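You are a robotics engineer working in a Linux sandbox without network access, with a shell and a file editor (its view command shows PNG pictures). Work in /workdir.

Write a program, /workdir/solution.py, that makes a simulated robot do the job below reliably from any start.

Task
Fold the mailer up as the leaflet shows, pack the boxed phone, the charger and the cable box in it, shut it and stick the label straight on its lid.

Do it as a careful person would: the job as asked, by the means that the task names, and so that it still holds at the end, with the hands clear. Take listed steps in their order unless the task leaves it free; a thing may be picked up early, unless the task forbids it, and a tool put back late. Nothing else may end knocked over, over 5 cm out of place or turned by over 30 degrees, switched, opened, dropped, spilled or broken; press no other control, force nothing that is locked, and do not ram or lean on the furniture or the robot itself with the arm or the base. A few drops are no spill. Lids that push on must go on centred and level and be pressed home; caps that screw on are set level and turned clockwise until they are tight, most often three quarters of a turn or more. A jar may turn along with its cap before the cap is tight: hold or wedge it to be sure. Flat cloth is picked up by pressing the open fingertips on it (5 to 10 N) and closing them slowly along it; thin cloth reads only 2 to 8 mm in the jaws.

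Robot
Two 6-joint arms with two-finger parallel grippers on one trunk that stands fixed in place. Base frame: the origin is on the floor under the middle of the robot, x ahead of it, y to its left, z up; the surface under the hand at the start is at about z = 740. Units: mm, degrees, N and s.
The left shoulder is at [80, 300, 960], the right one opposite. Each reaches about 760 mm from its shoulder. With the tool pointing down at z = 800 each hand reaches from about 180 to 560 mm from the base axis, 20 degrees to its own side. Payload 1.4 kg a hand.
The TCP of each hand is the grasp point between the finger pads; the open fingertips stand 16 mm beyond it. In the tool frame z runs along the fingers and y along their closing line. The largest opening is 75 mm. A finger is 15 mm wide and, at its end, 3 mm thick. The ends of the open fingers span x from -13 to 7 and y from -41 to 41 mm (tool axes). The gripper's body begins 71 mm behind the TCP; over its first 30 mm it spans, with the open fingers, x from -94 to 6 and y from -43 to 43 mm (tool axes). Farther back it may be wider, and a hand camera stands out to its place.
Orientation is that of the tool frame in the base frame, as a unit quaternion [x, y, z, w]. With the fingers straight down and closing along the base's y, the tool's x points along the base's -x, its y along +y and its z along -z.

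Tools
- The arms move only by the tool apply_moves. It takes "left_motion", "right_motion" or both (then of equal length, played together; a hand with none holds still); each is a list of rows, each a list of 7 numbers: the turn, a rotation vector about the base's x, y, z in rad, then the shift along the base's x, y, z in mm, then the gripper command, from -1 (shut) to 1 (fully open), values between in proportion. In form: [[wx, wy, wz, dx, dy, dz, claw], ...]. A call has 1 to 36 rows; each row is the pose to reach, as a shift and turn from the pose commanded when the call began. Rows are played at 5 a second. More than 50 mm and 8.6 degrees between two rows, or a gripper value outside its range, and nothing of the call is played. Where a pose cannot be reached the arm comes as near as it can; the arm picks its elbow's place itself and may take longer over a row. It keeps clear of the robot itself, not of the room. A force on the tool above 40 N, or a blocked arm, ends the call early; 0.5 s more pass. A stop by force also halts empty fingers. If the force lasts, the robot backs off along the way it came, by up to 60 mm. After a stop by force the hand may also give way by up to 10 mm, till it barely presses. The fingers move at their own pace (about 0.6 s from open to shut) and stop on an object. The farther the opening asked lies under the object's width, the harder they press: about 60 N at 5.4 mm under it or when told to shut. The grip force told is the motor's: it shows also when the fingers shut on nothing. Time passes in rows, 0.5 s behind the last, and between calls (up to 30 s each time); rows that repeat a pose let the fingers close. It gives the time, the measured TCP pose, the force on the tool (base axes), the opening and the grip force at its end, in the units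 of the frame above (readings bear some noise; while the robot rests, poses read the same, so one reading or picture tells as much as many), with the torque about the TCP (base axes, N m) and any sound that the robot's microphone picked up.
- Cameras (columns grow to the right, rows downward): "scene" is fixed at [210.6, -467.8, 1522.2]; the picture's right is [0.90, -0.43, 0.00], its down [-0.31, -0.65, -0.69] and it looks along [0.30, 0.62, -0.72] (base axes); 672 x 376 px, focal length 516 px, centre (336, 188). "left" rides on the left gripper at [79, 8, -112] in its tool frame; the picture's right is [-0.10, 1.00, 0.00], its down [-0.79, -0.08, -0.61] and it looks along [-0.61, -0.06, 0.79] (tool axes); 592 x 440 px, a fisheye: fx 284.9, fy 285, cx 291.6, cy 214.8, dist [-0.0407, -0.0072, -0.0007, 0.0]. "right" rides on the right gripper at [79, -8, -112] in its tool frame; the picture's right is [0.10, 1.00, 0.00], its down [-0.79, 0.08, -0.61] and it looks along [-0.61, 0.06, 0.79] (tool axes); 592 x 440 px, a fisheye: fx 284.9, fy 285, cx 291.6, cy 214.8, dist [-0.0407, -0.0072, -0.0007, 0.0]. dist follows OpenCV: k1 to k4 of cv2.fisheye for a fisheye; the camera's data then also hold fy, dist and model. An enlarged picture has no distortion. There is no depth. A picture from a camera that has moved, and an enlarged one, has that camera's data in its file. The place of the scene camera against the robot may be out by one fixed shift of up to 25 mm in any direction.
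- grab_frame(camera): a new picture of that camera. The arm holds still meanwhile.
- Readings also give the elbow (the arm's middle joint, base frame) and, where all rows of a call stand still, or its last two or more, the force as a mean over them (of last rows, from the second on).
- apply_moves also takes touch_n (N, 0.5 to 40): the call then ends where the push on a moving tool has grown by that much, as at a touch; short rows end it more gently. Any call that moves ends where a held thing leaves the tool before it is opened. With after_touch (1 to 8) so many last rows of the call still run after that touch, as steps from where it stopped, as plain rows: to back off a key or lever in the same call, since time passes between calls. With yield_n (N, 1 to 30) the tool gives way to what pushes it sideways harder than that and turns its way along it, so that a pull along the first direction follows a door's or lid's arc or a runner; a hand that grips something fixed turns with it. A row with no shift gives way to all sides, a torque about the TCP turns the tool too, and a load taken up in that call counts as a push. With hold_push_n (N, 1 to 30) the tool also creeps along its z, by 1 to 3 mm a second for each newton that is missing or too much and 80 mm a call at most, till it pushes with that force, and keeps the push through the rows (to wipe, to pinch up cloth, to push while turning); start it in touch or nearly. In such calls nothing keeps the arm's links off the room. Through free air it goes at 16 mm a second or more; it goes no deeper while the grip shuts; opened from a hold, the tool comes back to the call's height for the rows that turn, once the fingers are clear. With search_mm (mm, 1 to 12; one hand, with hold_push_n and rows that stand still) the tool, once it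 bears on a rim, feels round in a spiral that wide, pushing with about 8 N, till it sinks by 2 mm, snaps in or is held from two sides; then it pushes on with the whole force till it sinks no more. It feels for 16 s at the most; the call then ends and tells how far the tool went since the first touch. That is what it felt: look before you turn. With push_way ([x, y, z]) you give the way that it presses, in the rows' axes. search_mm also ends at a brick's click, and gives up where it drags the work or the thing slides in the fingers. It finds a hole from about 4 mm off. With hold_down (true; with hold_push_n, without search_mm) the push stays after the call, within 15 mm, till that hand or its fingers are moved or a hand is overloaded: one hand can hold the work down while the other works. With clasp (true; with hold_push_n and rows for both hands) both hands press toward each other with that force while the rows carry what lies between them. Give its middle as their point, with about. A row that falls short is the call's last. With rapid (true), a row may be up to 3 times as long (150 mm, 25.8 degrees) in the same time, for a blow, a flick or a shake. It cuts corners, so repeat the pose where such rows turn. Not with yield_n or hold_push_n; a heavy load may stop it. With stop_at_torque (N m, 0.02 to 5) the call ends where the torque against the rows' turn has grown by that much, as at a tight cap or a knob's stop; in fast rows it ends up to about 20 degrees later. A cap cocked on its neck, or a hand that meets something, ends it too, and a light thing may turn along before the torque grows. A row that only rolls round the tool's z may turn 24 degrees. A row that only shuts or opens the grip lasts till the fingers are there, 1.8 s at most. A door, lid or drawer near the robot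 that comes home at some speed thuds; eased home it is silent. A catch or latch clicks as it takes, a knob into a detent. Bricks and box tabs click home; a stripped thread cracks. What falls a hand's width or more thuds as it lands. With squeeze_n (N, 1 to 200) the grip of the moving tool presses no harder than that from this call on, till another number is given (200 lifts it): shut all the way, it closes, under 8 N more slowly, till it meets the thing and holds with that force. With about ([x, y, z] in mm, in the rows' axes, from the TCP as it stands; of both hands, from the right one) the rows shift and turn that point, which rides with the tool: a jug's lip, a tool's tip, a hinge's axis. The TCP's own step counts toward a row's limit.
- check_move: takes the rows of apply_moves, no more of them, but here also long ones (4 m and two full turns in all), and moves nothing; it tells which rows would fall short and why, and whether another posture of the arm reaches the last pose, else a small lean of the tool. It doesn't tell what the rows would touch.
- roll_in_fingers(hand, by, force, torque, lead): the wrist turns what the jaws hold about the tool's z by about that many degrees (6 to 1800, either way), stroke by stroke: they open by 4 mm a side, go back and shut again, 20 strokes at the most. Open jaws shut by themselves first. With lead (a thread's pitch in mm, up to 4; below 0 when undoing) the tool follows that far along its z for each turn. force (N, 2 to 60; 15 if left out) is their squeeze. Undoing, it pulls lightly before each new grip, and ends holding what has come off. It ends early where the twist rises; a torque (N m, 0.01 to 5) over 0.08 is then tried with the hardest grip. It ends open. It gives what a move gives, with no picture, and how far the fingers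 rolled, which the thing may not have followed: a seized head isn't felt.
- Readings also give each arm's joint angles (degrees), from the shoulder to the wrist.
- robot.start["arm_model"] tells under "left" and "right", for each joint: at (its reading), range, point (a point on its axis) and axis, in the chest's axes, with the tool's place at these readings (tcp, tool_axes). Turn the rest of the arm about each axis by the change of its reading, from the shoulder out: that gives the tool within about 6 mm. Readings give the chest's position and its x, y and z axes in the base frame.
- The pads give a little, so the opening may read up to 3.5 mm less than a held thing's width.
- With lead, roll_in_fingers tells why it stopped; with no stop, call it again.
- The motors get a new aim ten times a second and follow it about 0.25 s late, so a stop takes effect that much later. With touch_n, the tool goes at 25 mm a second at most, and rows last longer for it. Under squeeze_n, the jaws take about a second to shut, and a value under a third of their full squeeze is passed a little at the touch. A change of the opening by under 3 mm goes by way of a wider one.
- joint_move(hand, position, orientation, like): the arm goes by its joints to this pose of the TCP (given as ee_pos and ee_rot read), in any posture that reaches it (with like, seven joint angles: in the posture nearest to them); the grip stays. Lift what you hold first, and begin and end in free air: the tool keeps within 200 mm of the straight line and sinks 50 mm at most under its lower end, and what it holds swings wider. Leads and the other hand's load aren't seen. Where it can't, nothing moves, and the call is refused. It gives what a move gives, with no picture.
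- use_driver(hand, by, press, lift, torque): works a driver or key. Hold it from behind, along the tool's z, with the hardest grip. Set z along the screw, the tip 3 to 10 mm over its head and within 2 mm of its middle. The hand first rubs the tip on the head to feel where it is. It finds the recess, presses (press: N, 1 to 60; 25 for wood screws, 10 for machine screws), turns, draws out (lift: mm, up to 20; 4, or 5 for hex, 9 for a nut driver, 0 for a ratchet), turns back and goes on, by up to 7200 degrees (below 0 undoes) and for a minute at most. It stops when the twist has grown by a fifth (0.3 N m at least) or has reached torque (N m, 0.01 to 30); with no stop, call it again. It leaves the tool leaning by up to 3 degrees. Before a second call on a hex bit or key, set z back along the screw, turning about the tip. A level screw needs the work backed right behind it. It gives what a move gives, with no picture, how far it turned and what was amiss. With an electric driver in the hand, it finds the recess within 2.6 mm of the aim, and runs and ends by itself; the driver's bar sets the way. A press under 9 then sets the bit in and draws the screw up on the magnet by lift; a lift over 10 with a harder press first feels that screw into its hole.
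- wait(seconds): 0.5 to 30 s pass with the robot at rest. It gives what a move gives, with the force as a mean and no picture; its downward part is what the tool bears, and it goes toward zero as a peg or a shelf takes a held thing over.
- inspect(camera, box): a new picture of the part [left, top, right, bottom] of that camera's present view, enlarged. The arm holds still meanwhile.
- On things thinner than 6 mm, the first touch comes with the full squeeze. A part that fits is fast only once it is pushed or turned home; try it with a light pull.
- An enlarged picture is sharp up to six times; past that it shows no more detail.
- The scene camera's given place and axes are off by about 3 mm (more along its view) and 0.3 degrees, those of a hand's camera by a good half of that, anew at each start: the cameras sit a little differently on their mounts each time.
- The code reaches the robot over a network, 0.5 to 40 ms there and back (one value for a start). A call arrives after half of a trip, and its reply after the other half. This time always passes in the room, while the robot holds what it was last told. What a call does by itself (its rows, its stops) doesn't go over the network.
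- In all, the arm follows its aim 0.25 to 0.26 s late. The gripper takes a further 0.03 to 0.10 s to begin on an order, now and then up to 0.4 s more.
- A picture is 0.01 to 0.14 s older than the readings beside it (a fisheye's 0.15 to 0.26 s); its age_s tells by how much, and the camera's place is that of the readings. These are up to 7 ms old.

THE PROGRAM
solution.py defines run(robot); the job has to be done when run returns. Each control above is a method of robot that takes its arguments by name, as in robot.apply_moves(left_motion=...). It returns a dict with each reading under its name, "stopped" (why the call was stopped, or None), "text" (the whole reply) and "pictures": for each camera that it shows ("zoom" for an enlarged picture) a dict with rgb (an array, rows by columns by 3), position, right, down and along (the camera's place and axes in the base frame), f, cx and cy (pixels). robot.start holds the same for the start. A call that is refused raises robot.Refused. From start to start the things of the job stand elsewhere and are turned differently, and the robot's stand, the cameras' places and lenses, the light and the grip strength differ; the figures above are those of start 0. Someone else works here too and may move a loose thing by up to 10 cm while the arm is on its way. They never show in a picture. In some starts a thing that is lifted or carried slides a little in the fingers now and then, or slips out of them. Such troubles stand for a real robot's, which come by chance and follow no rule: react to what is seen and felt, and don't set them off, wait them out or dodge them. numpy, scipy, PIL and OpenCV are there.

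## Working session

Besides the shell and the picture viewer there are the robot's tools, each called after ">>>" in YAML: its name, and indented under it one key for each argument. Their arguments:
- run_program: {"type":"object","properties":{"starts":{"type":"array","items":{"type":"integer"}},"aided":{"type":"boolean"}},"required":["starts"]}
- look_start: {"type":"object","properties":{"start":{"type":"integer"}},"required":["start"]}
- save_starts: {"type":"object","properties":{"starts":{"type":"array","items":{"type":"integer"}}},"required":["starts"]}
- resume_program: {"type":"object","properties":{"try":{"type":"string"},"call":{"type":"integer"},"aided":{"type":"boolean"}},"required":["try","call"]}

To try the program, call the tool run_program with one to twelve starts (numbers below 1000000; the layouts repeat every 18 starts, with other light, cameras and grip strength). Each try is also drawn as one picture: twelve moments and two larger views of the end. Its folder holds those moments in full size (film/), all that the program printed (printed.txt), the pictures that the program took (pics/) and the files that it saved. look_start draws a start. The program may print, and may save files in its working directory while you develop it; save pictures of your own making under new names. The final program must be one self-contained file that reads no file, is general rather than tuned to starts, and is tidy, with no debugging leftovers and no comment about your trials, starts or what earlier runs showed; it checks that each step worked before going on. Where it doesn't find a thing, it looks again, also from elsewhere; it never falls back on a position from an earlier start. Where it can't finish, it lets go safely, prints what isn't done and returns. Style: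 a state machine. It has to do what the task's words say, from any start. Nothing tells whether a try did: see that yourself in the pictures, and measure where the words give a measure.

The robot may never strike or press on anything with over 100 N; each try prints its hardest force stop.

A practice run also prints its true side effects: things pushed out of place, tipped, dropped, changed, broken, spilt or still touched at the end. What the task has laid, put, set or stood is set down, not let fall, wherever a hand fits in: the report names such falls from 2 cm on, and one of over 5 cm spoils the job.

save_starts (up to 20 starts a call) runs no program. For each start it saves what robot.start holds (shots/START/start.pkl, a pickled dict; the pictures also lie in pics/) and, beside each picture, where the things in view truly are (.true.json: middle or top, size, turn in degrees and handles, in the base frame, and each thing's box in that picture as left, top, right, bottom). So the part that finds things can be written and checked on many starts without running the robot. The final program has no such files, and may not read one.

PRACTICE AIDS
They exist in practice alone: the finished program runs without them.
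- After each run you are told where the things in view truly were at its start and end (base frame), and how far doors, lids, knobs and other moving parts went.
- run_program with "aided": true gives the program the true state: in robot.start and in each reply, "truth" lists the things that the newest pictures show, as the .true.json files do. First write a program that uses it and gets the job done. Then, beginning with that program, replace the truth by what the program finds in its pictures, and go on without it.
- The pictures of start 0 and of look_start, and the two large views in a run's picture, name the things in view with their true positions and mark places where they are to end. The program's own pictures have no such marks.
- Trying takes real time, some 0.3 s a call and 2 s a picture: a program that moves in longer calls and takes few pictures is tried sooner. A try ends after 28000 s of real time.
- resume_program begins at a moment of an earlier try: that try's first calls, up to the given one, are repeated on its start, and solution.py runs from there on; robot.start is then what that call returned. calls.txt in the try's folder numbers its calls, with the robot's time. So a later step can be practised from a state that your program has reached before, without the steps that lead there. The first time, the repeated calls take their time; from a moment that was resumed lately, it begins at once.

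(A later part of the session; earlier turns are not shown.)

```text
truly, at the start (base frame, mm): mailer middle [422.0, 51.0, 741.0], turned -93.0 degrees; boxed phone middle [392.0, 347.0, 750.0], turned 111.0 degrees; mailer inside top [426.0, 51.0, 743.0], turned -93.0 degrees; charger middle [522.0, 318.0, 753.0], turned -114.0 degrees; cable box middle [656.0, 274.0, 749.0], turned 95.0 degrees; label middle [496.0, -229.0, 815.0], turned -87.0 degrees; air blower middle [307.0, -448.0, 797.0], turned -90.0 degrees; dust brush middle [307.0, -514.0, 780.0], turned -90.0 degrees; spray bottle middle [307.0, -580.0, 796.0], turned -90.0 degrees; mailer left front ear middle [344.0, 174.0, 741.0], turned to -0.0 degrees (shut 90.0, open 0.0); yellow cloth middle [439.0, -497.0, 760.0], its own corners [[509.0, -534.0, 749.0], [435.0, -497.0, 741.0], [380.0, -509.0, 757.0], [415.0, -438.0, 752.0]], 19% lying open; mailer left inner wall middle [433.0, 242.0, 741.0], turned to 0.0 degrees (shut 90.0, open 0.0); mailer left wall top middle [431.0, 209.0, 741.0], turned to 0.0 degrees (shut 90.0, open 0.0); mailer left outer wall middle [430.0, 177.0, 741.0], turned to -0.0 degrees (shut 90.0, open 0.0); mailer front wall middle [336.0, 56.0, 741.0], turned to 0.0 degrees (shut 90.0, open 0.0); mailer left back ear middle [515.0, 164.0, 741.0], turned to 0.0 degrees (shut 90.0, open 0.0)
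truly, at the end (base frame, mm): mailer middle [286.0, 108.0, 741.0], turned -95.0 degrees; boxed phone middle [291.0, 110.0, 753.0], turned -6.0 degrees; mailer inside top [290.0, 108.0, 743.0], turned -95.0 degrees; charger middle [300.0, 160.0, 776.0], turned 175.0 degrees; cable box middle [292.0, 86.0, 772.0], turned -5.0 degrees; label middle [496.0, -229.0, 815.0], turned -87.0 degrees; mailer front wall middle [228.0, 113.0, 771.0], turned to 88.8 degrees (shut 90.0, open 0.0); mailer left wall top middle [294.0, 201.0, 801.0], turned to 80.3 degrees (shut 90.0, open 0.0); mailer left front ear middle [262.0, 203.0, 770.0], turned to 89.5 degrees (shut 90.0, open 0.0); mailer left inner wall middle [294.0, 197.0, 773.0], turned to 98.9 degrees (shut 90.0, open 0.0); mailer left outer wall middle [294.0, 204.0, 771.0], turned to 89.6 degrees (shut 90.0, open 0.0); mailer right wall top middle [279.0, 15.0, 801.0], turned to 80.3 degrees (shut 90.0, open 0.0); mailer right front ear middle [246.0, 18.0, 770.0], turned to 89.5 degrees (shut 90.0, open 0.0); mailer back wall middle [345.0, 103.0, 771.0], turned to 86.6 degrees (shut 90.0, open 0.0); mailer left back ear middle [328.0, 198.0, 771.0], turned to 89.5 degrees (shut 90.0, open 0.0); mailer left lid wing middle [385.0, 207.0, 849.0], turned to -0.3 degrees (shut 90.0, open 0.0)
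truly, parts that move: mailer left front ear turns from 90 (shut) to 0 (open) degrees: -0 at the start, -31.5 to 144.9 on the way, 89.5 at the end; mailer left inner wall turns from 90 (shut) to 0 (open) degrees: 0 at the start, 0 to 109.5 on the way, 98.9 at the end; mailer left wall top turns from 90 (shut) to 0 (open) degrees: 0 at the start, 0 to 99 on the way, 80.3 at the end; mailer left outer wall turns from 90 (shut) to 0 (open) degrees: -0 at the start, -0 to 90.4 on the way, 89.6 at the end; mailer front wall turns from 90 (shut) to 0 (open) degrees: 0 at the start, 0 to 149.5 on the way, 88.8 at the end; mailer left back ear turns from 90 (shut) to 0 (open) degrees: 0 at the start, -69.7 to 155.7 on the way, 89.5 at the end; mailer right front ear turns from 90 (shut) to 0 (open) degrees: -0 at the start, -31.5 to 143.5 on the way, 89.5 at the end; mailer right inner wall turns from 90 (shut) to 0 (open) degrees: 0 at the start, 0 to 110.1 on the way, 98.9 at the end
fold_wing L: the mailer is not where or as it should be

start 27: the program ran to its end; ended at 95 s after 100 calls; force stops 0; side effects: none; picture: runs/095_start27/film.png
truly, at the start (base frame, mm): mailer middle [514.0, 127.0, 741.0], turned 69.0 degrees; boxed phone middle [287.0, 347.0, 750.0], turned -106.0 degrees; mailer inside top [510.0, 129.0, 743.0], turned 69.0 degrees; charger middle [438.0, 386.0, 753.0], turned -54.0 degrees; cable box middle [720.0, 365.0, 749.0], turned 127.0 degrees; label middle [255.0, -258.0, 815.0], turned -81.0 degrees; mailer tuck flap middle [277.0, 220.0, 741.0], turned to -0.0 degrees (shut 90.0, open 0.0); mailer right lid wing middle [391.0, 290.0, 741.0], turned to 0.0 degrees (shut 90.0, open 0.0); mailer left lid wing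 middle [313.0, 91.0, 741.0], turned to 0.0 degrees (shut 90.0, open 0.0); mailer left back ear middle [391.0, 48.0, 741.0], turned to 0.0 degrees (shut 90.0, open 0.0); mailer lid middle [353.0, 190.0, 741.0], turned to -0.0 degrees (shut 90.0, open 0.0); mailer left inner wall middle [444.0, -51.0, 741.0], turned to 0.0 degrees (shut 90.0, open 0.0); label feeder middle [295.0, -251.0, 777.0], turned -81.0 degrees; mailer left wall top middle [456.0, -21.0, 741.0], turned to 0.0 degrees (shut 90.0, open 0.0); mailer right back ear middle [477.0, 269.0, 741.0], turned to 0.0 degrees (shut 90.0, open 0.0); mailer left outer wall middle [468.0, 10.0, 741.0], turned to -0.0 degrees (shut 90.0, open 0.0)
truly, at the end (base frame, mm): mailer middle [514.0, 127.0, 741.0], turned 69.0 degrees; boxed phone middle [287.0, 347.0, 750.0], turned -106.0 degrees; mailer inside top [510.0, 129.0, 743.0], turned 69.0 degrees; charger middle [438.0, 386.0, 753.0], turned -54.0 degrees; cable box middle [720.0, 365.0, 749.0], turned 127.0 degrees; label middle [255.0, -258.0, 815.0], turned -81.0 degrees; mailer left wall top middle [456.0, -21.0, 741.0], turned to 0.0 degrees (shut 90.0, open 0.0); mailer left inner wall middle [444.0, -51.0, 741.0], turned to 0.0 degrees (shut 90.0, open 0.0); mailer back wall middle [432.0, 159.0, 741.0], turned to -0.0 degrees (shut 90.0, open 0.0); mailer left outer wall middle [468.0, 10.0, 741.0], turned to -0.0 degrees (shut 90.0, open 0.0); mailer left front ear middle [550.0, -14.0, 741.0], turned to -0.0 degrees (shut 90.0, open 0.0); mailer left back ear middle [391.0, 48.0, 741.0], turned to 0.0 degrees (shut 90.0, open 0.0); mailer right back ear middle [477.0, 269.0, 741.0], turned to 0.0 degrees (shut 90.0, open 0.0); mailer lid middle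 [353.0, 190.0, 741.0], turned to -0.0 degrees (shut 90.0, open 0.0); mailer right outer wall middle [560.0, 245.0, 741.0], turned to -0.0 degrees (shut 90.0, open 0.0); mailer front wall middle [594.0, 96.0, 741.0], turned to 0.0 degrees (shut 90.0, open 0.0)
truly, parts that move: mailer tuck flap turns from 90 (shut) to 0 (open) degrees: -0 at the start, -0 to -0 on the way, -0 at the end; mailer right lid wing turns from 90 (shut) to 0 (open) degrees: 0 at the start, 0 to 0 on the way, 0 at the end; mailer left lid wing turns from 90 (shut) to 0 (open) degrees: 0 at the start, 0 to 0 on the way, 0 at the end; mailer left back ear turns from 90 (shut) to 0 (open) degrees: 0 at the start, 0 to 0 on the way, 0 at the end; mailer lid turns from 90 (shut) to 0 (open) degrees: -0 at the start, -0 to -0 on the way, -0 at the end; mailer left inner wall turns from 90 (shut) to 0 (open) degrees: 0 at the start, 0 to 0 on the way, 0 at the end; mailer left wall top turns from 90 (shut) to 0 (open) degrees: 0 at the start, 0 to 0 on the way, 0 at the end; mailer right back ear turns from 90 (shut) to 0 (open) degrees: 0 at the start, 0 to 0 on the way, 0 at the end
survey: the pictures do not agree on the blank

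start 28: the program ran to its end; ended at 1338 s after 652 calls; force stops 1, the hardest at 40 N; side effects: none; picture: runs/095_start28/film.png
truly, at the start (base frame, mm): mailer middle [359.0, -2.0, 741.0], turned -91.0 degrees; boxed phone middle [293.0, 288.0, 750.0], turned -84.0 degrees; mailer inside top [363.0, -2.0, 743.0], turned -91.0 degrees; charger middle [450.0, 286.0, 753.0], turned 91.0 degrees; cable box middle [505.0, 185.0, 749.0], turned 11.0 degrees; label middle [465.0, -295.0, 815.0], turned -103.0 degrees; mailer left inner wall middle [363.0, 189.0, 741.0], turned to 0.0 degrees (shut 90.0, open 0.0); mailer left wall top middle [362.0, 157.0, 741.0], turned to 0.0 degrees (shut 90.0, open 0.0); mailer left outer wall middle [362.0, 124.0, 741.0], turned to -0.0 degrees (shut 90.0, open 0.0); mailer right outer wall middle [357.0, -128.0, 741.0], turned to -0.0 degrees (shut 90.0, open 0.0); mailer right front ear middle [272.0, -118.0, 741.0], turned to -0.0 degrees (shut 90.0, open 0.0); mailer left front ear middle [276.0, 118.0, 741.0], turned to -0.0 degrees (shut 90.0, open 0.0); mailer right wall top middle [357.0, -161.0, 741.0], turned to 0.0 degrees (shut 90.0, open 0.0); mailer right inner wall middle [356.0, -193.0, 741.0], turned to 0.0 degrees (shut 90.0, open 0.0); mailer front wall middle [273.0, 0.0, 741.0], turned to 0.0 degrees (shut 90.0, open 0.0); mailer left back ear middle [447.0, 115.0, 741.0], turned to 0.0 degrees (shut 90.0, open 0.0)
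truly, at the end (base frame, mm): mailer middle [392.0, -7.0, 741.0], turned -87.0 degrees; label middle [404.0, -29.0, 800.0], turned -87.0 degrees; mailer right wall top middle [397.0, -100.0, 801.0], turned to 80.7 degrees (shut 90.0, open 0.0); air blower middle [257.0, -448.0, 797.0], turned -90.0 degrees; label feeder middle [505.0, -305.0, 777.0], turned -103.0 degrees; mailer right front ear middle [364.0, -102.0, 771.0], turned to 89.5 degrees (shut 90.0, open 0.0); mailer right outer wall middle [397.0, -104.0, 771.0], turned to 89.6 degrees (shut 90.0, open 0.0); mailer right inner wall middle [397.0, -97.0, 773.0], turned to 98.5 degrees (shut 90.0, open 0.0); mailer right lid wing middle [397.0, -93.0, 776.0], turned to 89.0 degrees (shut 90.0, open 0.0); mailer left wall top middle [387.0, 86.0, 801.0], turned to 83.7 degrees (shut 90.0, open 0.0); mailer left front ear middle [354.0, 84.0, 771.0], turned to 89.5 degrees (shut 90.0, open 0.0); mailer left outer wall middle [387.0, 89.0, 771.0], turned to 89.6 degrees (shut 90.0, open 0.0); mailer left inner wall middle [387.0, 82.0, 772.0], turned to 95.6 degrees (shut 90.0, open 0.0); mailer left lid wing middle [388.0, 78.0, 776.0], turned to 89.0 degrees (shut 90.0, open 0.0); yellow cloth middle [389.0, -497.0, 760.0], its own corners [[459.0, -534.0, 749.0], [385.0, -497.0, 741.0], [330.0, -509.0, 757.0], [365.0, -438.0, 752.0]], 19% lying open; dust brush middle [257.0, -514.0, 780.0], turned -90.0 degrees
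truly, parts that move: mailer left inner wall turns from 90 (shut) to 0 (open) degrees: 0 at the start, 0 to 110.3 on the way, 95.6 at the end; mailer left wall top turns from 90 (shut) to 0 (open) degrees: 0 at the start, 0 to 98.5 on the way, 83.7 at the end; mailer left outer wall turns from 90 (shut) to 0 (open) degrees: -0 at the start, -0.1 to 90.4 on the way, 89.6 at the end; mailer right outer wall turns from 90 (shut) to 0 (open) degrees: -0 at the start, -0 to 90.4 on the way, 89.6 at the end; mailer right front ear turns from 90 (shut) to 0 (open) degrees: -0 at the start, -18.4 to 141.9 on the way, 89.5 at the end; mailer left front ear turns from 90 (shut) to 0 (open) degrees: -0 at the start, -18.4 to 144.4 on the way, 89.5 at the end; mailer right wall top turns from 90 (shut) to 0 (open) degrees: 0 at the start, 0 to 98.6 on the way, 80.7 at the end; mailer right inner wall turns from 90 (shut) to 0 (open) degrees: 0 at the start, 0 to 109.8 on the way, 98.5 at the end
The job is done.

start 30: the program ran to its end; ended at 268 s after 127 calls; force stops 0; side effects: none; picture: runs/095_start30/film.png
truly, at the start (base frame, mm): mailer middle [263.0, 167.0, 741.0], turned -84.0 degrees; boxed phone middle [473.0, 369.0, 750.0], turned -78.0 degrees; mailer inside top [267.0, 167.0, 743.0], turned -84.0 degrees; charger middle [415.0, 500.0, 753.0], turned 158.0 degrees; cable box middle [643.0, 395.0, 749.0], turned 166.0 degrees; label middle [227.0, -164.0, 815.0], turned -118.0 degrees; mailer left inner wall middle [244.0, 357.0, 741.0], turned to 0.0 degrees (shut 90.0, open 0.0); mailer right outer wall middle [276.0, 42.0, 741.0], turned to -0.0 degrees (shut 90.0, open 0.0); mailer right wall top middle [279.0, 9.0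, 741.0], turned to 0.0 degrees (shut 90.0, open 0.0); mailer left wall top middle [248.0, 325.0, 741.0], turned to 0.0 degrees (shut 90.0, open 0.0); mailer right inner wall middle [282.0, -23.0, 741.0], turned to 0.0 degrees (shut 90.0, open 0.0); mailer left outer wall middle [251.0, 292.0, 741.0], turned to -0.0 degrees (shut 90.0, open 0.0); mailer right front ear middle [190.0, 41.0, 741.0], turned to -0.0 degrees (shut 90.0, open 0.0); mailer right back ear middle [360.0, 58.0, 741.0], turned to 0.0 degrees (shut 90.0, open 0.0); mailer left back ear middle [337.0, 293.0, 741.0], turned to 0.0 degrees (shut 90.0, open 0.0); mailer left front ear middle [166.0, 276.0, 741.0], turned to -0.0 degrees (shut 90.0, open 0.0)
truly, at the end (base frame, mm): mailer middle [277.0, 180.0, 742.0], turned -88.0 degrees; boxed phone middle [473.0, 369.0, 750.0], turned -78.0 degrees; mailer inside top [281.0, 180.0, 743.0], turned -88.0 degrees; charger middle [415.0, 500.0, 753.0], turned 158.0 degrees; cable box middle [643.0, 395.0, 749.0], turned 166.0 degrees; label middle [227.0, -164.0, 815.0], turned -118.0 degrees; mailer tuck flap middle [528.0, 188.0, 753.0], turned to 27.2 degrees (shut 90.0, open 0.0); mailer lid middle [449.0, 186.0, 742.0], turned to -0.7 degrees (shut 90.0, open 0.0); mailer right lid wing middle [453.0, 79.0, 742.0], turned to 0.0 degrees (shut 90.0, open 0.0); mailer left lid wing middle [447.0, 292.0, 742.0], turned to 0.2 degrees (shut 90.0, open 0.0); mailer right back ear middle [366.0, 65.0, 742.0], turned to 0.2 degrees (shut 90.0, open 0.0); mailer right outer wall middle [281.0, 54.0, 741.0], turned to -0.0 degrees (shut 90.0, open 0.0); mailer right wall top middle [282.0, 21.0, 742.0], turned to 0.2 degrees (shut 90.0, open 0.0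); mailer back wall middle [364.0, 183.0, 742.0], turned to 0.5 degrees (shut 90.0, open 0.0); mailer right inner wall middle [283.0, -11.0, 742.0], turned to -0.0 degrees (shut 90.0, open 0.0); mailer right front ear middle [195.0, 59.0, 742.0], turned to 0.3 degrees (shut 90.0, open 0.0)
truly, parts that move: mailer left inner wall turns from 90 (shut) to 0 (open) degrees: 0 at the start, 0 to 0 on the way, 0 at the end; mailer right outer wall turns from 90 (shut) to 0 (open) degrees: -0 at the start, -0 to 0.1 on the way, -0 at the end; mailer right wall top turns from 90 (shut) to 0 (open) degrees: 0 at the start, 0 to 0.2 on the way, 0.2 at the end; mailer left wall top turns from 90 (shut) to 0 (open) degrees: 0 at the start, 0 to 0 on the way, 0 at the end; mailer right inner wall turns from 90 (shut) to 0 (open) degrees: 0 at the start, 0 to 0 on the way, -0 at the end; mailer left outer wall turns from 90 (shut) to 0 (open) degrees: -0 at the start, -0.1 to -0 on the way, 0 at the end; mailer right front ear turns from 90 (shut) to 0 (open) degrees: -0 at the start, -0 to 0.3 on the way, 0.3 at the end; mailer right back ear turns from 90 (shut) to 0 (open) degrees: 0 at the start, 0 to 0.2 on the way, 0.2 at the end
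raise_back: flap=27 m-88,277,180 d[-2 9 -5]   CK127 t268 c74

start 31: the program ran to its end; ended at 882 s after 448 calls; force stops 0; side effects: none; picture: runs/095_start31/film.png
truly, at the start (base frame, mm): mailer middle [465.0, -72.0, 741.0], turned -123.0 degrees; boxed phone middle [519.0, 200.0, 750.0], turned 71.0 degrees; mailer inside top [468.0, -74.0, 743.0], turned -123.0 degrees; charger middle [650.0, 252.0, 753.0], turned 180.0 degrees; cable box middle [656.0, 158.0, 749.0], turned 38.0 degrees; label middle [449.0, -421.0, 815.0], turned -102.0 degrees; mailer right wall top middle [378.0, -205.0, 741.0], turned to 0.0 degrees (shut 90.0, open 0.0); mailer right outer wall middle [396.0, -177.0, 741.0], turned to -0.0 degrees (shut 90.0, open 0.0); mailer right front ear middle [328.0, -124.0, 741.0], turned to -0.0 degrees (shut 90.0, open 0.0); mailer right inner wall middle [360.0, -232.0, 741.0], turned to 0.0 degrees (shut 90.0, open 0.0); mailer right back ear middle [472.0, -218.0, 741.0], turned to 0.0 degrees (shut 90.0, open 0.0); mailer front wall middle [392.0, -24.0, 741.0], turned to 0.0 degrees (shut 90.0, open 0.0); mailer back wall middle [538.0, -119.0, 741.0], turned to -0.0 degrees (shut 90.0, open 0.0); mailer right lid wing middle [552.0, -256.0, 741.0], turned to 0.0 degrees (shut 90.0, open 0.0); mailer lid middle [609.0, -166.0, 741.0], turned to -0.0 degrees (shut 90.0, open 0.0); mailer left front ear middle [458.0, 74.0, 741.0], turned to -0.0 degrees (shut 90.0, open 0.0)
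truly, at the end (base frame, mm): mailer middle [392.0, -39.0, 741.0], turned -92.0 degrees; boxed phone middle [394.0, -37.0, 753.0], turned -2.0 degrees; mailer inside top [396.0, -39.0, 743.0], turned -92.0 degrees; charger middle [650.0, 252.0, 753.0], turned 180.0 degrees; cable box middle [656.0, 158.0, 749.0], turned 38.0 degrees; label middle [449.0, -421.0, 815.0], turned -102.0 degrees; mailer right lid wing middle [476.0, -149.0, 851.0], turned to 0.2 degrees (shut 90.0, open 0.0); mailer tuck flap middle [514.0, -43.0, 924.0], turned to 6.1 degrees (shut 90.0, open 0.0); mailer lid middle [479.0, -42.0, 850.0], turned to -23.6 degrees (shut 90.0, open 0.0); mailer right wall top middle [389.0, -132.0, 801.0], turned to 80.3 degrees (shut 90.0, open 0.0); mailer right back ear middle [423.0, -133.0, 771.0], turned to 89.5 degrees (shut 90.0, open 0.0); mailer right inner wall middle [389.0, -128.0, 773.0], turned to 98.9 degrees (shut 90.0, open 0.0); mailer right outer wall middle [389.0, -135.0, 771.0], turned to 89.6 degrees (shut 90.0, open 0.0); mailer right front ear middle [355.0, -131.0, 771.0], turned to 89.5 degrees (shut 90.0, open 0.0); mailer back wall middle [452.0, -41.0, 771.0], turned to 86.3 degrees (shut 90.0, open 0.0); mailer left lid wing middle [484.0, 65.0, 851.0], turned to -1.0 degrees (shut 90.0, open 0.0)
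truly, parts that move: mailer right wall top turns from 90 (shut) to 0 (open) degrees: 0 at the start, 0 to 97.9 on the way, 80.3 at the end; mailer right outer wall turns from 90 (shut) to 0 (open) degrees: -0 at the start, -0 to 90.4 on the way, 89.6 at the end; mailer right front ear turns from 90 (shut) to 0 (open) degrees: -0 at the start, -20.3 to 144.8 on the way, 89.5 at the end; mailer right inner wall turns from 90 (shut) to 0 (open) degrees: 0 at the start, 0 to 109.6 on the way, 98.9 at the end; mailer right back ear turns from 90 (shut) to 0 (open) degrees: 0 at the start, -71.4 to 142.3 on the way, 89.5 at the end; mailer front wall turns from 90 (shut) to 0 (open) degrees: 0 at the start, 0 to 145.5 on the way, 86.8 at the end; mailer back wall turns from 90 (shut) to 0 (open) degrees: -0 at the start, -0 to 141.7 on the way, 86.3 at the end; mailer right lid wing turns from 90 (shut) to 0 (open) degrees: 0 at the start, 0 to 0.3 on the way, 0.2 at the end
pack charger: front=87 back=86 lid=-24 flap=6 m-92,392,-39 d

start 32: the program ran to its end; ended at 1080 s after 528 calls; force stops 0; side effects: none; picture: runs/095_start32/film.png
truly, at the start (base frame, mm): mailer middle [352.0, -62.0, 741.0], turned 14.0 degrees; boxed phone middle [299.0, 326.0, 750.0], turned -86.0 degrees; mailer inside top [351.0, -58.0, 743.0], turned 14.0 degrees; charger middle [501.0, 255.0, 753.0], turned -21.0 degrees; cable box middle [525.0, 397.0, 749.0], turned -116.0 degrees; label middle [225.0, -308.0, 815.0], turned -119.0 degrees; mailer tuck flap middle [291.0, 184.0, 741.0], turned to -0.0 degrees (shut 90.0, open 0.0); mailer left outer wall middle [229.0, -93.0, 741.0], turned to -0.0 degrees (shut 90.0, open 0.0); mailer left back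 ear middle [216.0, -8.0, 741.0], turned to 0.0 degrees (shut 90.0, open 0.0); mailer left wall top middle [198.0, -101.0, 741.0], turned to -0.0 degrees (shut 90.0, open 0.0); mailer back wall middle [331.0, 22.0, 741.0], turned to -0.0 degrees (shut 90.0, open 0.0); mailer left inner wall middle [166.0, -108.0, 741.0], turned to 0.0 degrees (shut 90.0, open 0.0); mailer right lid wing middle [414.0, 132.0, 741.0], turned to 0.0 degrees (shut 90.0, open 0.0); mailer left front ear middle [258.0, -174.0, 741.0], turned to -0.0 degrees (shut 90.0, open 0.0); mailer front wall middle [373.0, -147.0, 741.0], turned to 0.0 degrees (shut 90.0, open 0.0); mailer left lid wing middle [207.0, 80.0, 741.0], turned to 0.0 degrees (shut 90.0, open 0.0)
truly, at the end (base frame, mm): mailer middle [442.0, -9.0, 742.0], turned -95.0 degrees; boxed phone middle [299.0, 326.0, 750.0], turned -86.0 degrees; mailer inside top [446.0, -9.0, 743.0], turned -95.0 degrees; charger middle [501.0, 255.0, 753.0], turned -21.0 degrees; cable box middle [525.0, 397.0, 749.0], turned -116.0 degrees; label middle [225.0, -308.0, 815.0], turned -119.0 degrees; mailer left wall top middle [450.0, 84.0, 801.0], turned to 80.3 degrees (shut 90.0, open 0.0); mailer left front ear middle [416.0, 87.0, 771.0], turned to 89.5 degrees (shut 90.0, open 0.0); mailer right inner wall middle [434.0, -114.0, 805.0], turned to 71.2 degrees (shut 90.0, open 0.0); mailer right lid wing middle [529.0, -123.0, 848.0], turned to -0.5 degrees (shut 90.0, open 0.0); mailer left inner wall middle [449.0, 80.0, 773.0], turned to 98.9 degrees (shut 90.0, open 0.0); mailer left outer wall middle [450.0, 88.0, 771.0], turned to 89.5 degrees (shut 90.0, open 0.0); mailer right wall top middle [432.0, -141.0, 791.0], turned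 to 36.4 degrees (shut 90.0, open 0.0); mailer front wall middle [383.0, -4.0, 771.0], turned to 86.3 degrees (shut 90.0, open 0.0); mailer right back ear middle [470.0, -108.0, 772.0], turned to 81.4 degrees (shut 90.0, open 0.0); mailer right outer wall middle [433.0, -123.0, 765.0], turned to 51.7 degrees (shut 90.0, open 0.0)
truly, parts that move: mailer tuck flap turns from 90 (shut) to 0 (open) degrees: -0 at the start, -0 to 55.4 on the way, 14.2 at the end; mailer left outer wall turns from 90 (shut) to 0 (open) degrees: -0 at the start, -0 to 90.4 on the way, 89.5 at the end; mailer left back ear turns from 90 (shut) to 0 (open) degrees: 0 at the start, -76 to 0 on the way, -47.7 at the end; mailer left wall top turns from 90 (shut) to 0 (open) degrees: -0 at the start, -0 to 98.3 on the way, 80.3 at the end; mailer back wall turns from 90 (shut) to 0 (open) degrees: -0 at the start, -0.1 to 118.3 on the way, 82.8 at the end; mailer left inner wall turns from 90 (shut) to 0 (open) degrees: 0 at the start, 0 to 109.6 on the way, 98.9 at the end; mailer right lid wing turns from 90 (shut) to 0 (open) degrees: 0 at the start, -0.6 to 0.2 on the way, -0.5 at the end; mailer left front ear turns from 90 (shut) to 0 (open) degrees: -0 at the start, -8.1 to 144.5 on the way, 89.5 at the end
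make_side R: flap=14 back=83 front=86 lid=-26 beR=81 feR=90
```

```bash
cd /workdir; for s in 19 20 22 32; do echo "== $s"; grep -v '^  slide\|^survey\|^lift_f' runs/095_start$s/out.txt | sed 's/ c[0-9]*$//; s/   */ /g' | cut -c1-175; done
```

```text
== 19
raise_back: flap=29 back=65 m63,501,-43 d[-1 -0 -10] CK105 t264
crimp_back: beR=-42 flap=11 lid=-24 back=105 beL=-42 front=20 m-95,411,-65 d[-1 -0 -10] beR:-12!-42 back:93!105 beL:-5!-42 CK185 t455
raise_front: beR=-42 flap=11 lid=-24 back=87 beL=-42 front=82 m-101,426,-67 d[-1 0 -9] beR:-12!-42 beL:-5!-42 CK217 t512
 track 305 FAILED 159/431 d[-2 -1 -9] beR:-12!-41 back:87!79 beL:91!-50
look: the mailer is not where or as it should be
make_side L: beR=-41 flap=12 lid=-25 back=79 front=89 m-91,337,-100 d[-2 -1 -9] beR:-12!-41 back:87!79 beL:91!-50 CK306 t705
make_side L: beR=-41 flap=12 lid=-25 back=79 front=89 m-91,337,-100 d[-2 1 -9] beR:-12!-41 beL:91!-50 CK310 t712
make_side R: flap=12 lid=-25 back=78 front=87 m-89,339,-96 d[-2 0 -8] beR:91!-53 beL:91!-50 CK412 t913
pack phone: flap=12 lid=-25 back=80 front=87 m-89,339,-96 d[-2 1 -8] beR:91!-53 beL:91!-50 box[5,4,12]-91 CK435 t950
pack phone: flap=12 lid=-25 back=80 front=87 m-89,339,-96 d[-2 1 -8] beR:91!-53 beL:91!-50 box[5,4,12]-91 CK438 t956
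pack charger: flap=12 lid=-25 back=80 front=87 m-89,339,-96 d[-2 1 -7] beR:91!-52 beL:91!-52 box[5,4,12]-91 cha[-45,2,35]89 CK461 t992
pack charger: flap=12 lid=-25 back=80 front=87 m-89,339,-96 d[-2 1 -7] beR:91!-52 beL:91!-52 box[5,4,12]-91 cha[-45,2,35]89 CK464 t999
pack cable box: flap=12 lid=-25 back=80 front=87 m-89,339,-96 d[-2 1 -8] beR:91!-52 beL:91!-52 box[5,4,12]-91 cha[-45,2,35]89 cab[30,2,31]91 CK488 t1032
pack cable box: flap=12 lid=-25 back=80 front=87 m-89,339,-96 d[-2 1 -8] beR:91!-52 beL:91!-52 box[5,4,12]-91 cha[-45,2,35]89 cab[30,2,31]91 CK491 t1038
fold_wing L: the fingers have missed the mailer
fold_wing L: flap=12 lid=-28 back=80 front=87 m-89,339,-96 d[-2 1 -8] beR:91!-52 beL:91!-52 CK500 t1065
fold_wing L: the fingers have missed the mailer
fold_wing L: flap=12 lid=-29 back=80 front=87 m-89,339,-96 d[-2 1 -8] beR:91!-52 beL:91!-52 CK508 t1089
fold_wing L: the fingers have missed the mailer
fold_wing L: flap=12 lid=-29 back=80 front=87 m-89,339,-96 d[-2 1 -7] beR:91!-52 beL:91!-52 CK516 t1109
fold_wing L: the fingers have missed the mailer
== 20
raise_back: back=60 lid=11 flap=30 m-157,439,162 d[0 -12 -2] CK112 t210
crimp_back: outerR=2 front=18 beR=-38 beL=-38 back=91 lid=-28 flap=12 m-108,408,118 d[1 -12 -1] beR:-12!-38 beL:-12!-38 CK187 t379
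raise_front: front=64 beR=-38 beL=-38 back=87 lid=-26 flap=12 m-125,444,105 d[0 -12 -1] beR:-7!-38 beL:-12!-38 CK222 t443
raise_front: feR=-12 feL=-12 front=88 beR=-38 beL=-38 back=86 lid=-26 flap=13 m-106,418,118 d[1 -13 -1] beR:-5!-38 beL:-12!-38 CK255 t518
STOPPED 349 stopped in row 16 (right hand): the arm was blocked; the commanded pose is now the measured one
make_side R: the move was stopped in row 16 (right hand): the arm was blocked; the commanded pose is now the measured one
make_side R: innerR=101 topR=78 outerR=90 feR=90 feL=-13 front=88 beR=-48 innerL=2 beL=-38 back=78 lid=-26 flap=13 m-105,416,129 d[0 -12 -2] innerR:109!101 topR:70!78 beR:79!-
seat_side R: feL=-13 front=88 innerL=2 beL=-38 back=80 lid=-26 flap=13 m-106,415,130 d[1 -11 -2] innerR:100!85 topR:80!95 beR:91!-50 beL:-14!-38 CK370 t762
make_side L: feL=86 front=86 outerL=52 topL=56 innerL=48 beL=83 back=83 lid=-26 flap=13 wingL=-2 m-96,414,67 d[1 -12 1] innerR:100!86 topR:80!94 beR:91!-60 CK466 t968
make_side L: feL=90 front=87 outerL=90 topL=78 innerL=101 beL=90 back=84 lid=-26 flap=13 m-97,415,66 d[1 -12 0] innerR:100!86 topR:80!94 feL:83!90 beR:91!-60 topL:60!78 beL:82
seat_side L: front=87 back=85 lid=-28 flap=13 m-97,415,66 d[1 -12 1] innerR:100!86 topR:80!94 beR:91!-60 topL:80!92 innerL:100!87 CK515 t1068
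pack phone: front=87 back=85 lid=-28 flap=13 m-97,415,66 d[1 -12 1] innerR:100!86 topR:80!94 beR:91!-60 topL:80!92 innerL:100!87 box[-2,7,12]-89 CK539 t1103
pack phone: front=87 back=85 lid=-28 flap=13 m-97,415,66 d[1 -12 1] innerR:100!86 topR:80!94 beR:91!-60 topL:80!92 innerL:100!87 box[-2,7,12]-89 CK542 t1108
pack charger: front=87 back=85 lid=-28 flap=13 m-97,415,66 d[1 -12 1] innerR:100!86 topR:80!94 beR:91!-60 topL:80!92 innerL:100!87 box[-2,7,12]-89 cha[-55,4,35]-89 CK567 t1141
pack charger: front=87 back=85 lid=-28 flap=13 m-97,415,66 d[1 -12 1] innerR:100!86 topR:80!94 beR:91!-60 topL:80!92 innerL:100!87 box[-2,7,12]-89 cha[-55,4,35]-89 CK570 t1145
pack cable box: front=86 back=85 lid=-28 flap=13 m-87,404,51 d[1 -12 1] innerR:100!86 topR:80!94 beR:91!-62 topL:80!92 innerL:100!87 box[-2,5,12]-90 cha[-55,4,35]-89 cab[18,19
pack cable box: front=86 back=85 lid=-28 flap=13 m-87,404,51 d[1 -12 1] innerR:100!86 topR:80!94 beR:91!-62 topL:80!92 innerL:100!87 box[-2,5,12]-90 cha[-55,4,35]-89 cab[18,19
fold_wing L: the fingers have missed the mailer
fold_wing L: front=86 back=85 lid=-29 flap=13 m-87,404,51 d[1 -12 0] innerR:100!86 topR:80!94 beR:91!-62 topL:80!92 innerL:100!87 CK617 t1235
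fold_wing L: the fingers have missed the mailer
fold_wing L: front=86 back=85 lid=-29 flap=13 m-87,404,51 d[1 -12 0] innerR:100!86 topR:80!94 beR:91!-62 topL:80!92 innerL:100!87 CK625 t1256
fold_wing L: the fingers have missed the mailer
== 22
 track 78 FAILED 30/318 d[1 4 2] back:67!3
look: the mailer is not where or as it should be
raise_back: back=3 flap=23 m-96,269,-48 d[1 4 2] back:67!3 CK81 t155
raise_back: back=3 flap=23 m-96,269,-48 d[-0 4 -0] CK85 t161
raise_back: back=66 flap=24 m-97,272,-50 d[0 3 -0] CK111 t221
crimp_back: back=93 beR=-42 beL=-42 lid=-26 flap=10 front=16 m-77,394,-10 d[0 2 2] beR:-12!-42 beL:-13!-42 CK177 t370
raise_front: back=93 beR=-42 beL=-42 lid=-26 flap=10 front=84 m-78,395,-9 d[0 -11 1] beR:-12!-42 beL:-6!-42 feL:-7!0 feR:-7!0 CK204 t422
 track 293 FAILED 168/394 d[2 1 19] innerL:80!24 back:92!83 outerL:70!52 beR:-11!-42 beL:13!-42 feR:-7!0
look: the mailer is not where or as it should be
make_side L: innerL=24 topL=56 back=83 outerL=52 beR=-42 beL=-42 feL=83 lid=-26 flap=10 front=84 m-80,398,-23 d[2 1 19] innerL:80!24 back:92!83 outerL:70!52 beR:-11!-42 beL:13
make_side L: innerL=24 topL=56 back=83 outerL=52 beR=-42 beL=-42 feL=83 lid=-26 flap=11 front=84 m-80,398,-23 d[0 3 -9] innerL:103!24 topL:69!56 back:92!83 outerL:43!52 beR:-1
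make_side L: there is no place with room for this
make_side L: innerL=24 topL=56 back=83 outerL=52 beR=-42 beL=-42 feL=83 lid=-26 flap=11 front=84 m-80,398,-23 d[1 2 2] innerL:102!24 topL:70!56 outerL:44!52 beR:-11!-42 beL:11
make_side L: there is no place with room for this
make_side L: innerL=24 topL=56 back=83 outerL=52 beR=-42 beL=-42 feL=83 lid=-26 flap=11 front=84 m-80,398,-23 d[1 2 0] innerL:104!24 topL:67!56 beR:-11!-42 beL:11!-42 CK307 t6
make_side L: there is no place with room for this
== 32
raise_back: flap=29 back=64 m5,367,-66 d[1 -13 7] flap:34!29 CK85 t162
crimp_back: flap=14 beL=-39 back=104 front=17 lid=-26 beR=-39 m-95,417,-15 d[1 -13 10] beL:-12!-39 back:91!104 CK192 t408
raise_front: flap=14 beL=-39 back=91 feL=-2 front=69 lid=-26 beR=-39 m-96,420,-13 d[2 -15 10] beL:-12!-39 front:84!69 feR:-7!0 CK222 t464
STOPPED 299 stopped in row 2 (left hand): the held thing left the tool; the commanded pose is now the measured one
make_side L: flap=14 back=78 front=88 lid=-26 beR=-39 m-95,421,-12 d[1 -13 11] beL:91!-47 back:85!78 CK320 t667
STOPPED 399 stopped in row 2 (right hand): the held thing left the tool; the commanded pose is now the measured one
STOPPED 401 stopped in row 2 (right hand): the held thing left the tool; the commanded pose is now the measured one
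make_side R: flap=14 back=76 front=87 lid=-26 beR=81 feR=90 outerR=52 topR=36 innerR=71 m-95,427,-12 d[1 -14 11] beL:91!-48 back:81!76 feR:97!90 topR:44!36 innerR:63!71 CK423 
make_side R: flap=14 back=82 front=86 lid=-26 beR=81 feR=90 outerR=52 topR=36 innerR=71 m-95,430,-10 d[1 -13 11] beL:91!-48 feR:97!90 topR:57!36 innerR:53!71 CK458 t942
make_side R: flap=14 back=82 front=86 lid=-26 beR=81 feR=89 outerR=52 topR=36 innerR=71 m-95,437,-9 d[1 -14 12] beL:91!-48 feR:97!89 topR:46!36 innerR:62!71 CK493 t1011
make_side R: flap=14 back=83 front=86 lid=-26 beR=81 feR=90 outerR=52 topR=36 innerR=71 m-95,442,-9 d[1 -13 12] beL:91!-48 feR:97!90 topR:51!36 innerR:57!71 CK528 t1080
```

```bash
cd /workdir && for s in 21 24 25 26 27 28 30 31; do echo "== $s"; grep -v '^  slide\|^survey:  \|^lift_f\|^STOPPED.*left the tool' runs/095_start$s/out.txt | sed 's/ c[0-9]*$//; s/   */ /g; s/flap=/f/; s/front=/fr/; s/back=/b/; s/lid=/l/' | awk '!(/^pack/ && $0 ~ /CK/ && prev==$2 && ++n%2) {print} {prev=$2}' | cut -c1-150; done
```

```text
== 21
raise_back: b66 f28 m-133,318,63 d[-1 -4 -5] CK71 t133
crimp_back: beR=-20 b96 fr19 beL=-20 f14 l-18 m-93,397,13 d[-1 -5 -7] beR:-12!-20 back:87!96 CK131 t275
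raise_front: beR=-20 b86 fr77 beL=-20 f14 l-18 m-93,399,15 d[-2 -5 -6] feL:-5!0 front:86!77 CK161 t338
make_side R: beR=86 outerR=51 topR=56 innerR=31 b87 feR=84 fr80 beL=-20 f14 l-19 m-92,401,23 d[-1 -4 -6] innerR:37!31 front:87!80 CK243 t498
make_side R: beR=86 outerR=52 topR=56 innerR=31 b85 feR=84 fr80 beL=-20 f14 l-19 m-92,404,23 d[-0 -4 -7] CK267 t537
STOPPED 284 stopped in row 12 (right hand): the arm was blocked; the commanded pose is now the measured one
make_side R: the move was stopped in row 12 (right hand): the arm was blocked; the commanded pose is now the measured one
make_side R: beR=86 outerR=52 topR=56 innerR=31 b85 feR=84 fr80 beL=-20 f14 l-19 m-92,408,26 d[-1 -5 -7] CK293 t578
make_side R: beR=86 outerR=52 topR=56 innerR=31 b85 feR=84 fr80 beL=-20 f14 l-19 m-92,411,28 d[-1 -4 -7] innerR:53!31 front:87!80 CK317 t615
== 24
raise_back: b65 f28 m-60,316,45 d[0 4 1] CK87 t160
crimp_back: fr18 beR=-36 beL=-73 b102 l-25 f15 m-90,393,28 d[-0 3 1] beR:-12!-36 beL:-37!-73 back:91!102 CK153 t315
raise_front: fr84 beR=-36 beL=-36 b90 l-25 f15 m-91,396,29 d[-0 3 1] beR:-12!-36 CK180 t367
make_side R: feR=90 outerR=90 topR=76 fr87 innerR=103 beR=90 beL=-36 b86 l-26 f15 m-90,356,36 d[1 3 0] feR:-1!90 outerR:10!90 topR:54!76 innerR:3!103 
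make_side R: fr88 beL=-36 b85 l-27 f15 m-89,360,32 d[0 3 1] CK366 t730
make_side L: fr88 b85 l-26 f15 m-89,358,33 d[-0 3 0] CK456 t913
pack phone: the fingers have missed the phone
pack phone: fr88 b86 l-26 f15 m-89,358,33 d[-0 3 0] box[-1,6,12]90 CK498 t975
pack charger: the charger is out of reach
pack charger: fr88 b86 l-26 f15 m-89,358,33 d[-0 3 0] CK515 t1005
pack charger: the charger is out of reach
pack charger: fr88 b86 l-26 f15 m-89,358,33 d[-0 3 0] box[-1,6,12]90 cha[-49,11,35]179 CK556 t1063
pack cable box: fr88 b86 l-26 f15 m-89,358,33 d[-0 3 0] box[-1,6,12]90 cha[-49,11,35]179 cab[29,9,31]-90 CK583 t1103
pack cable box: fr88 b86 l-26 f15 m-89,358,33 d[-0 3 0] box[-1,6,12]90 cha[-49,11,35]179 cab[29,9,31]-90 CK586 t1109
fold_wing L: the fingers have missed the mailer
fold_wing L: fr88 b86 l-28 f17 m-84,327,38 d[-1 2 1] CK597 t1135
fold_wing L: the fingers have missed the mailer
== 25
raise_back: b65 f28 m-59,341,78 d[-1 -2 -2] CK97 t189
crimp_back: fr16 beR=-19 beL=-19 b86 f13 l-19 m-93,390,51 d[-1 -3 -4] beR:-12!-19 CK167 t349
raise_front: fr83 beR=-19 beL=-19 b84 f13 l-19 m-99,403,52 d[-0 -4 -3] CK194 t403
crimp_back: fr83 beR=-44 beL=-19 b109 f11 l-25 m-89,401,46 d[-1 -4 -3] beR:-12!-44 beL:-12!-19 back:94!109 CK226 t483
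 track 312 FAILED 134/414 d[1 -5 -21] innerR:80!2 outerR:70!46 front:88!83 beR:80!-44 beL:-7!-44 back:92!84
look: the mailer is not where or as it should be
make_side R: feR=84 topR=57 innerR=2 outerR=46 fr83 beR=-44 beL=-44 b84 f11 l-26 m-89,403,60 d[1 -5 -21] innerR:80!2 outerR:70!46 front:88!83 beR:80!-
 track 316 FAILED 72/488 d[1 -5 -21] innerR:80!2 outerR:70!46 front:88!83 beR:80!-44 beL:-7!-44 back:92!84
look: the mailer is not where or as it should be
make_side R: feR=84 topR=57 innerR=2 outerR=46 fr83 beR=-44 beL=-44 b84 f11 l-26 m-89,403,60 d[1 -5 -21] innerR:80!2 outerR:70!46 front:88!83 beR:80!-
make_side R: feR=84 topR=57 innerR=2 outerR=46 fr83 beR=-44 beL=-44 b84 f12 l-26 m-89,403,60 d[-1 -3 -3] topR:51!57 beR:80!-44 beL:-7!-44 CK321 t678
make_side R: fr87 beL=-44 b81 f12 l-26 m-90,405,58 d[-1 -3 -4] beR:91!-56 beL:-7!-44 CK349 t725
make_side L: fr87 b83 f12 l-27 m-91,404,55 d[-1 -4 -4] beR:91!-60 beL:91!-62 CK440 t914
pack phone: fr87 b83 f12 l-27 m-91,404,55 d[-1 -4 -4] beR:91!-60 beL:91!-61 box[2,6,11]-90 CK473 t957
pack charger: the charger is out of reach
pack charger: fr87 b83 f12 l-27 m-91,404,55 d[-1 -4 -4] beR:91!-60 beL:91!-61 CK486 t979
pack charger: the charger is out of reach
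pack charger: fr87 b83 f18 l-24 m-58,309,-3 d[-0 -4 -2] beR:91!-60 beL:91!-60 CK517 t1038
== 26
raise_back: b67 f28 m-53,335,43 d[-0 -0 -2] CK84 t162
crimp_back: fr18 beL=-35 beR=-35 b91 l-21 f12 m-93,398,26 d[-0 0 -1] beR:-12!-35 CK147 t316
 track 154 FAILED 52/278 d[0 -1 -0] beR:-12!-35
raise_front: the mailer is not where or as it should be
raise_front: fr18 beL=-35 beR=-35 b87 l-21 f12 m-93,399,26 d[0 -1 -1] beR:-13!-35 CK162 t349
raise_front: feL=-14 fr89 beL=-35 feR=-14 beR=-35 b86 l-22 f12 m-93,399,26 d[-0 0 -1] CK190 t398
make_side L: fr87 feR=-15 innerR=2 beR=-35 b86 l-24 f12 m-94,401,26 d[0 -1 -2] CK277 t568
make_side R: fr89 b86 l-24 f12 m-95,371,80 d[-0 -1 -2] CK399 t848
pack phone: fr89 b86 l-24 f12 m-95,371,80 d[-0 -1 -2] box[-2,6,12]89 CK425 t889
pack charger: fr89 b86 l-24 f12 m-95,371,80 d[-0 -1 -2] box[-3,6,12]89 cha[-53,10,35]-91 CK453 t928
pack charger: fr89 b86 l-24 f12 m-95,371,80 d[-0 -1 -2] box[-3,6,12]89 cha[-53,10,35]-91 CK456 t934
pack cable box: fr89 b86 l-24 f12 m-95,371,80 d[-0 -1 -2] box[-2,6,12]89 cha[-53,10,35]-91 cab[21,9,31]90 CK480 t972
fold_wing L: the fingers have missed the mailer
fold_wing L: fr89 b87 l-27 f16 m-94,331,97 d[0 -0 -2] CK494 t1010
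fold_wing L: the fingers have missed the mailer
fold_wing L: fr89 b87 l-27 f16 m-94,331,97 d[0 -0 -2] CK503 t1038
fold_wing L: the fingers have missed the mailer
fold_wing L: fr89 b87 l-27 f14 m-95,286,108 d[0 -0 -0] CK511 t1066
 track 513 FAILED 13/140 d[0 -0 -0] 
fold_wing L: the mailer is not where or as it should be
== 27
survey: the pictures do not agree on the blank
survey: the pictures do not agree on the blank
survey: the pictures do not agree on the blank
survey: the pictures do not agree on the blank
survey: the pictures do not agree on the blank
== 28
STOPPED 87 stopped in row 5 (right hand): the force on the tool passed its limit at 40 N (the readings are from after the stop); the commanded pose is
raise_back: the move was stopped in row 5 (right hand): the force on the tool passed its limit at 40 N (the readings are from after the stop); the com
raise_back: f19 m-120,340,-6 d[-1 -2 -7] CK96 t187
raise_back: b52 l16 f25 m-120,343,-9 d[-1 -3 -7] CK122 t244
crimp_back: fr18 beL=-19 b117 l-19 f10 m-88,394,2 d[-1 -2 -8] beR:-20!0 back:86!117 CK187 t395
raise_front: feR=-6 feL=-6 fr86 beL=-19 beR=-19 b87 l-19 f10 m-89,395,2 d[-1 -2 -9] CK215 t447
make_side R: innerL=2 feL=-7 fr87 beL=-18 b86 l-20 f10 m-87,387,4 d[-1 -1 -8] CK333 t700
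make_side L: fr87 b86 l-20 f10 m-88,387,4 d[-1 -2 -9] CK419 t873
pack phone: fr87 b86 l-20 f10 m-88,387,4 d[-1 -2 -9] box[1,3,12]-90 CK444 t910
pack charger: fr87 b86 l-20 f10 m-88,387,4 d[-1 -2 -9] box[1,3,12]-90 cha[-49,2,35]91 CK474 t952
pack charger: fr87 b86 l-20 f10 m-88,387,4 d[-1 -2 -9] box[1,3,12]-90 cha[-49,2,35]91 CK477 t961
pack cable box: fr87 b86 l-20 f10 m-88,387,4 d[-1 -2 -9] box[1,3,12]-90 cha[-49,2,35]91 cab[31,2,31]90 CK500 t996
fold_wing L: fr87 b86 wingL=88 l-17 f15 m-87,389,4 d[-1 -2 -9] CK531 t1062
fold_wing R: fr87 b86 wingR=87 wingL=88 l-22 f60 m-89,389,7 d[-1 -1 -9] CK560 t1128
shut: fr87 b91 wingR=89 wingL=89 l91 f88 m-86,393,-8 d[-1 -1 -9] CK609 t1216
take_label: fr87 b91 wingR=89 wingL=89 l91 f88 m-86,393,-8 d[-1 -1 -9] CK625 t1263
lay_label: fr87 b91 wingR=89 wingL=89 l91 f88 m-87,392,-7 d[0 -2 -11] box[1,5,12]-90 cha[-47,5,35]91 cab[30,4,31]90 lab[23,11,60]0 CK641 t1294
smooth_label: fr87 b91 wingR=89 wingL=89 l91 f88 m-87,392,-7 d[-1 -0 -10] box[1,5,12]-90 cha[-47,5,35]91 cab[30,4,31]90 lab[23,11,59]0 CK651 t1334
The job is done.
== 30
 track 68 FAILED 72/169 d[-2 11 -4] 
raise_back: the mailer is not where or as it should be
raise_back: f21 m-88,276,178 d[-2 10 -4] CK75 t168
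raise_back: f27 m-88,276,179 d[-2 10 -5] CK101 t221
raise_back: the mailer has been moved
raise_back: f27 m-88,277,180 d[-2 9 -5] CK114 t244
 track 121 FAILED 58/166 d[-3 11 -5] 
raise_back: the mailer is not where or as it should be
raise_back: f27 m-88,277,180 d[-2 9 -5] CK127 t268
== 31
raise_back: b66 f29 m-154,451,-46 d[-0 1 -6] CK88 t166
crimp_back: beR=-71 fr13 b99 l-21 f6 beL=-36 m-98,423,-45 d[-1 2 -7] beR:-12!-71 back:90!99 CK147 t315
raise_front: feR=-7 beR=-36 fr86 b88 l-22 feL=-7 f6 beL=-36 m-103,398,-34 d[-0 3 -7] CK190 t410
make_side R: fr87 b86 l-23 feL=-8 f6 beL=-36 m-92,390,-38 d[-0 2 -6] CK297 t622
make_side L: fr87 b86 l-24 f6 m-92,392,-39 d[-0 3 -6] CK376 t773
pack phone: fr87 b86 l-24 f6 m-92,392,-39 d[-1 3 -6] box[-2,2,12]90 CK401 t810
pack charger: the charger is out of reach
pack charger: fr87 b86 l-24 f6 m-92,392,-39 d[-1 3 -5] CK414 t834
pack charger: the charger is out of reach
pack charger: the charger is out of reach
pack charger: fr87 b86 l-24 f6 m-92,392,-39 d[-1 4 -5] CK436 t864
pack charger: the charger is out of reach
```

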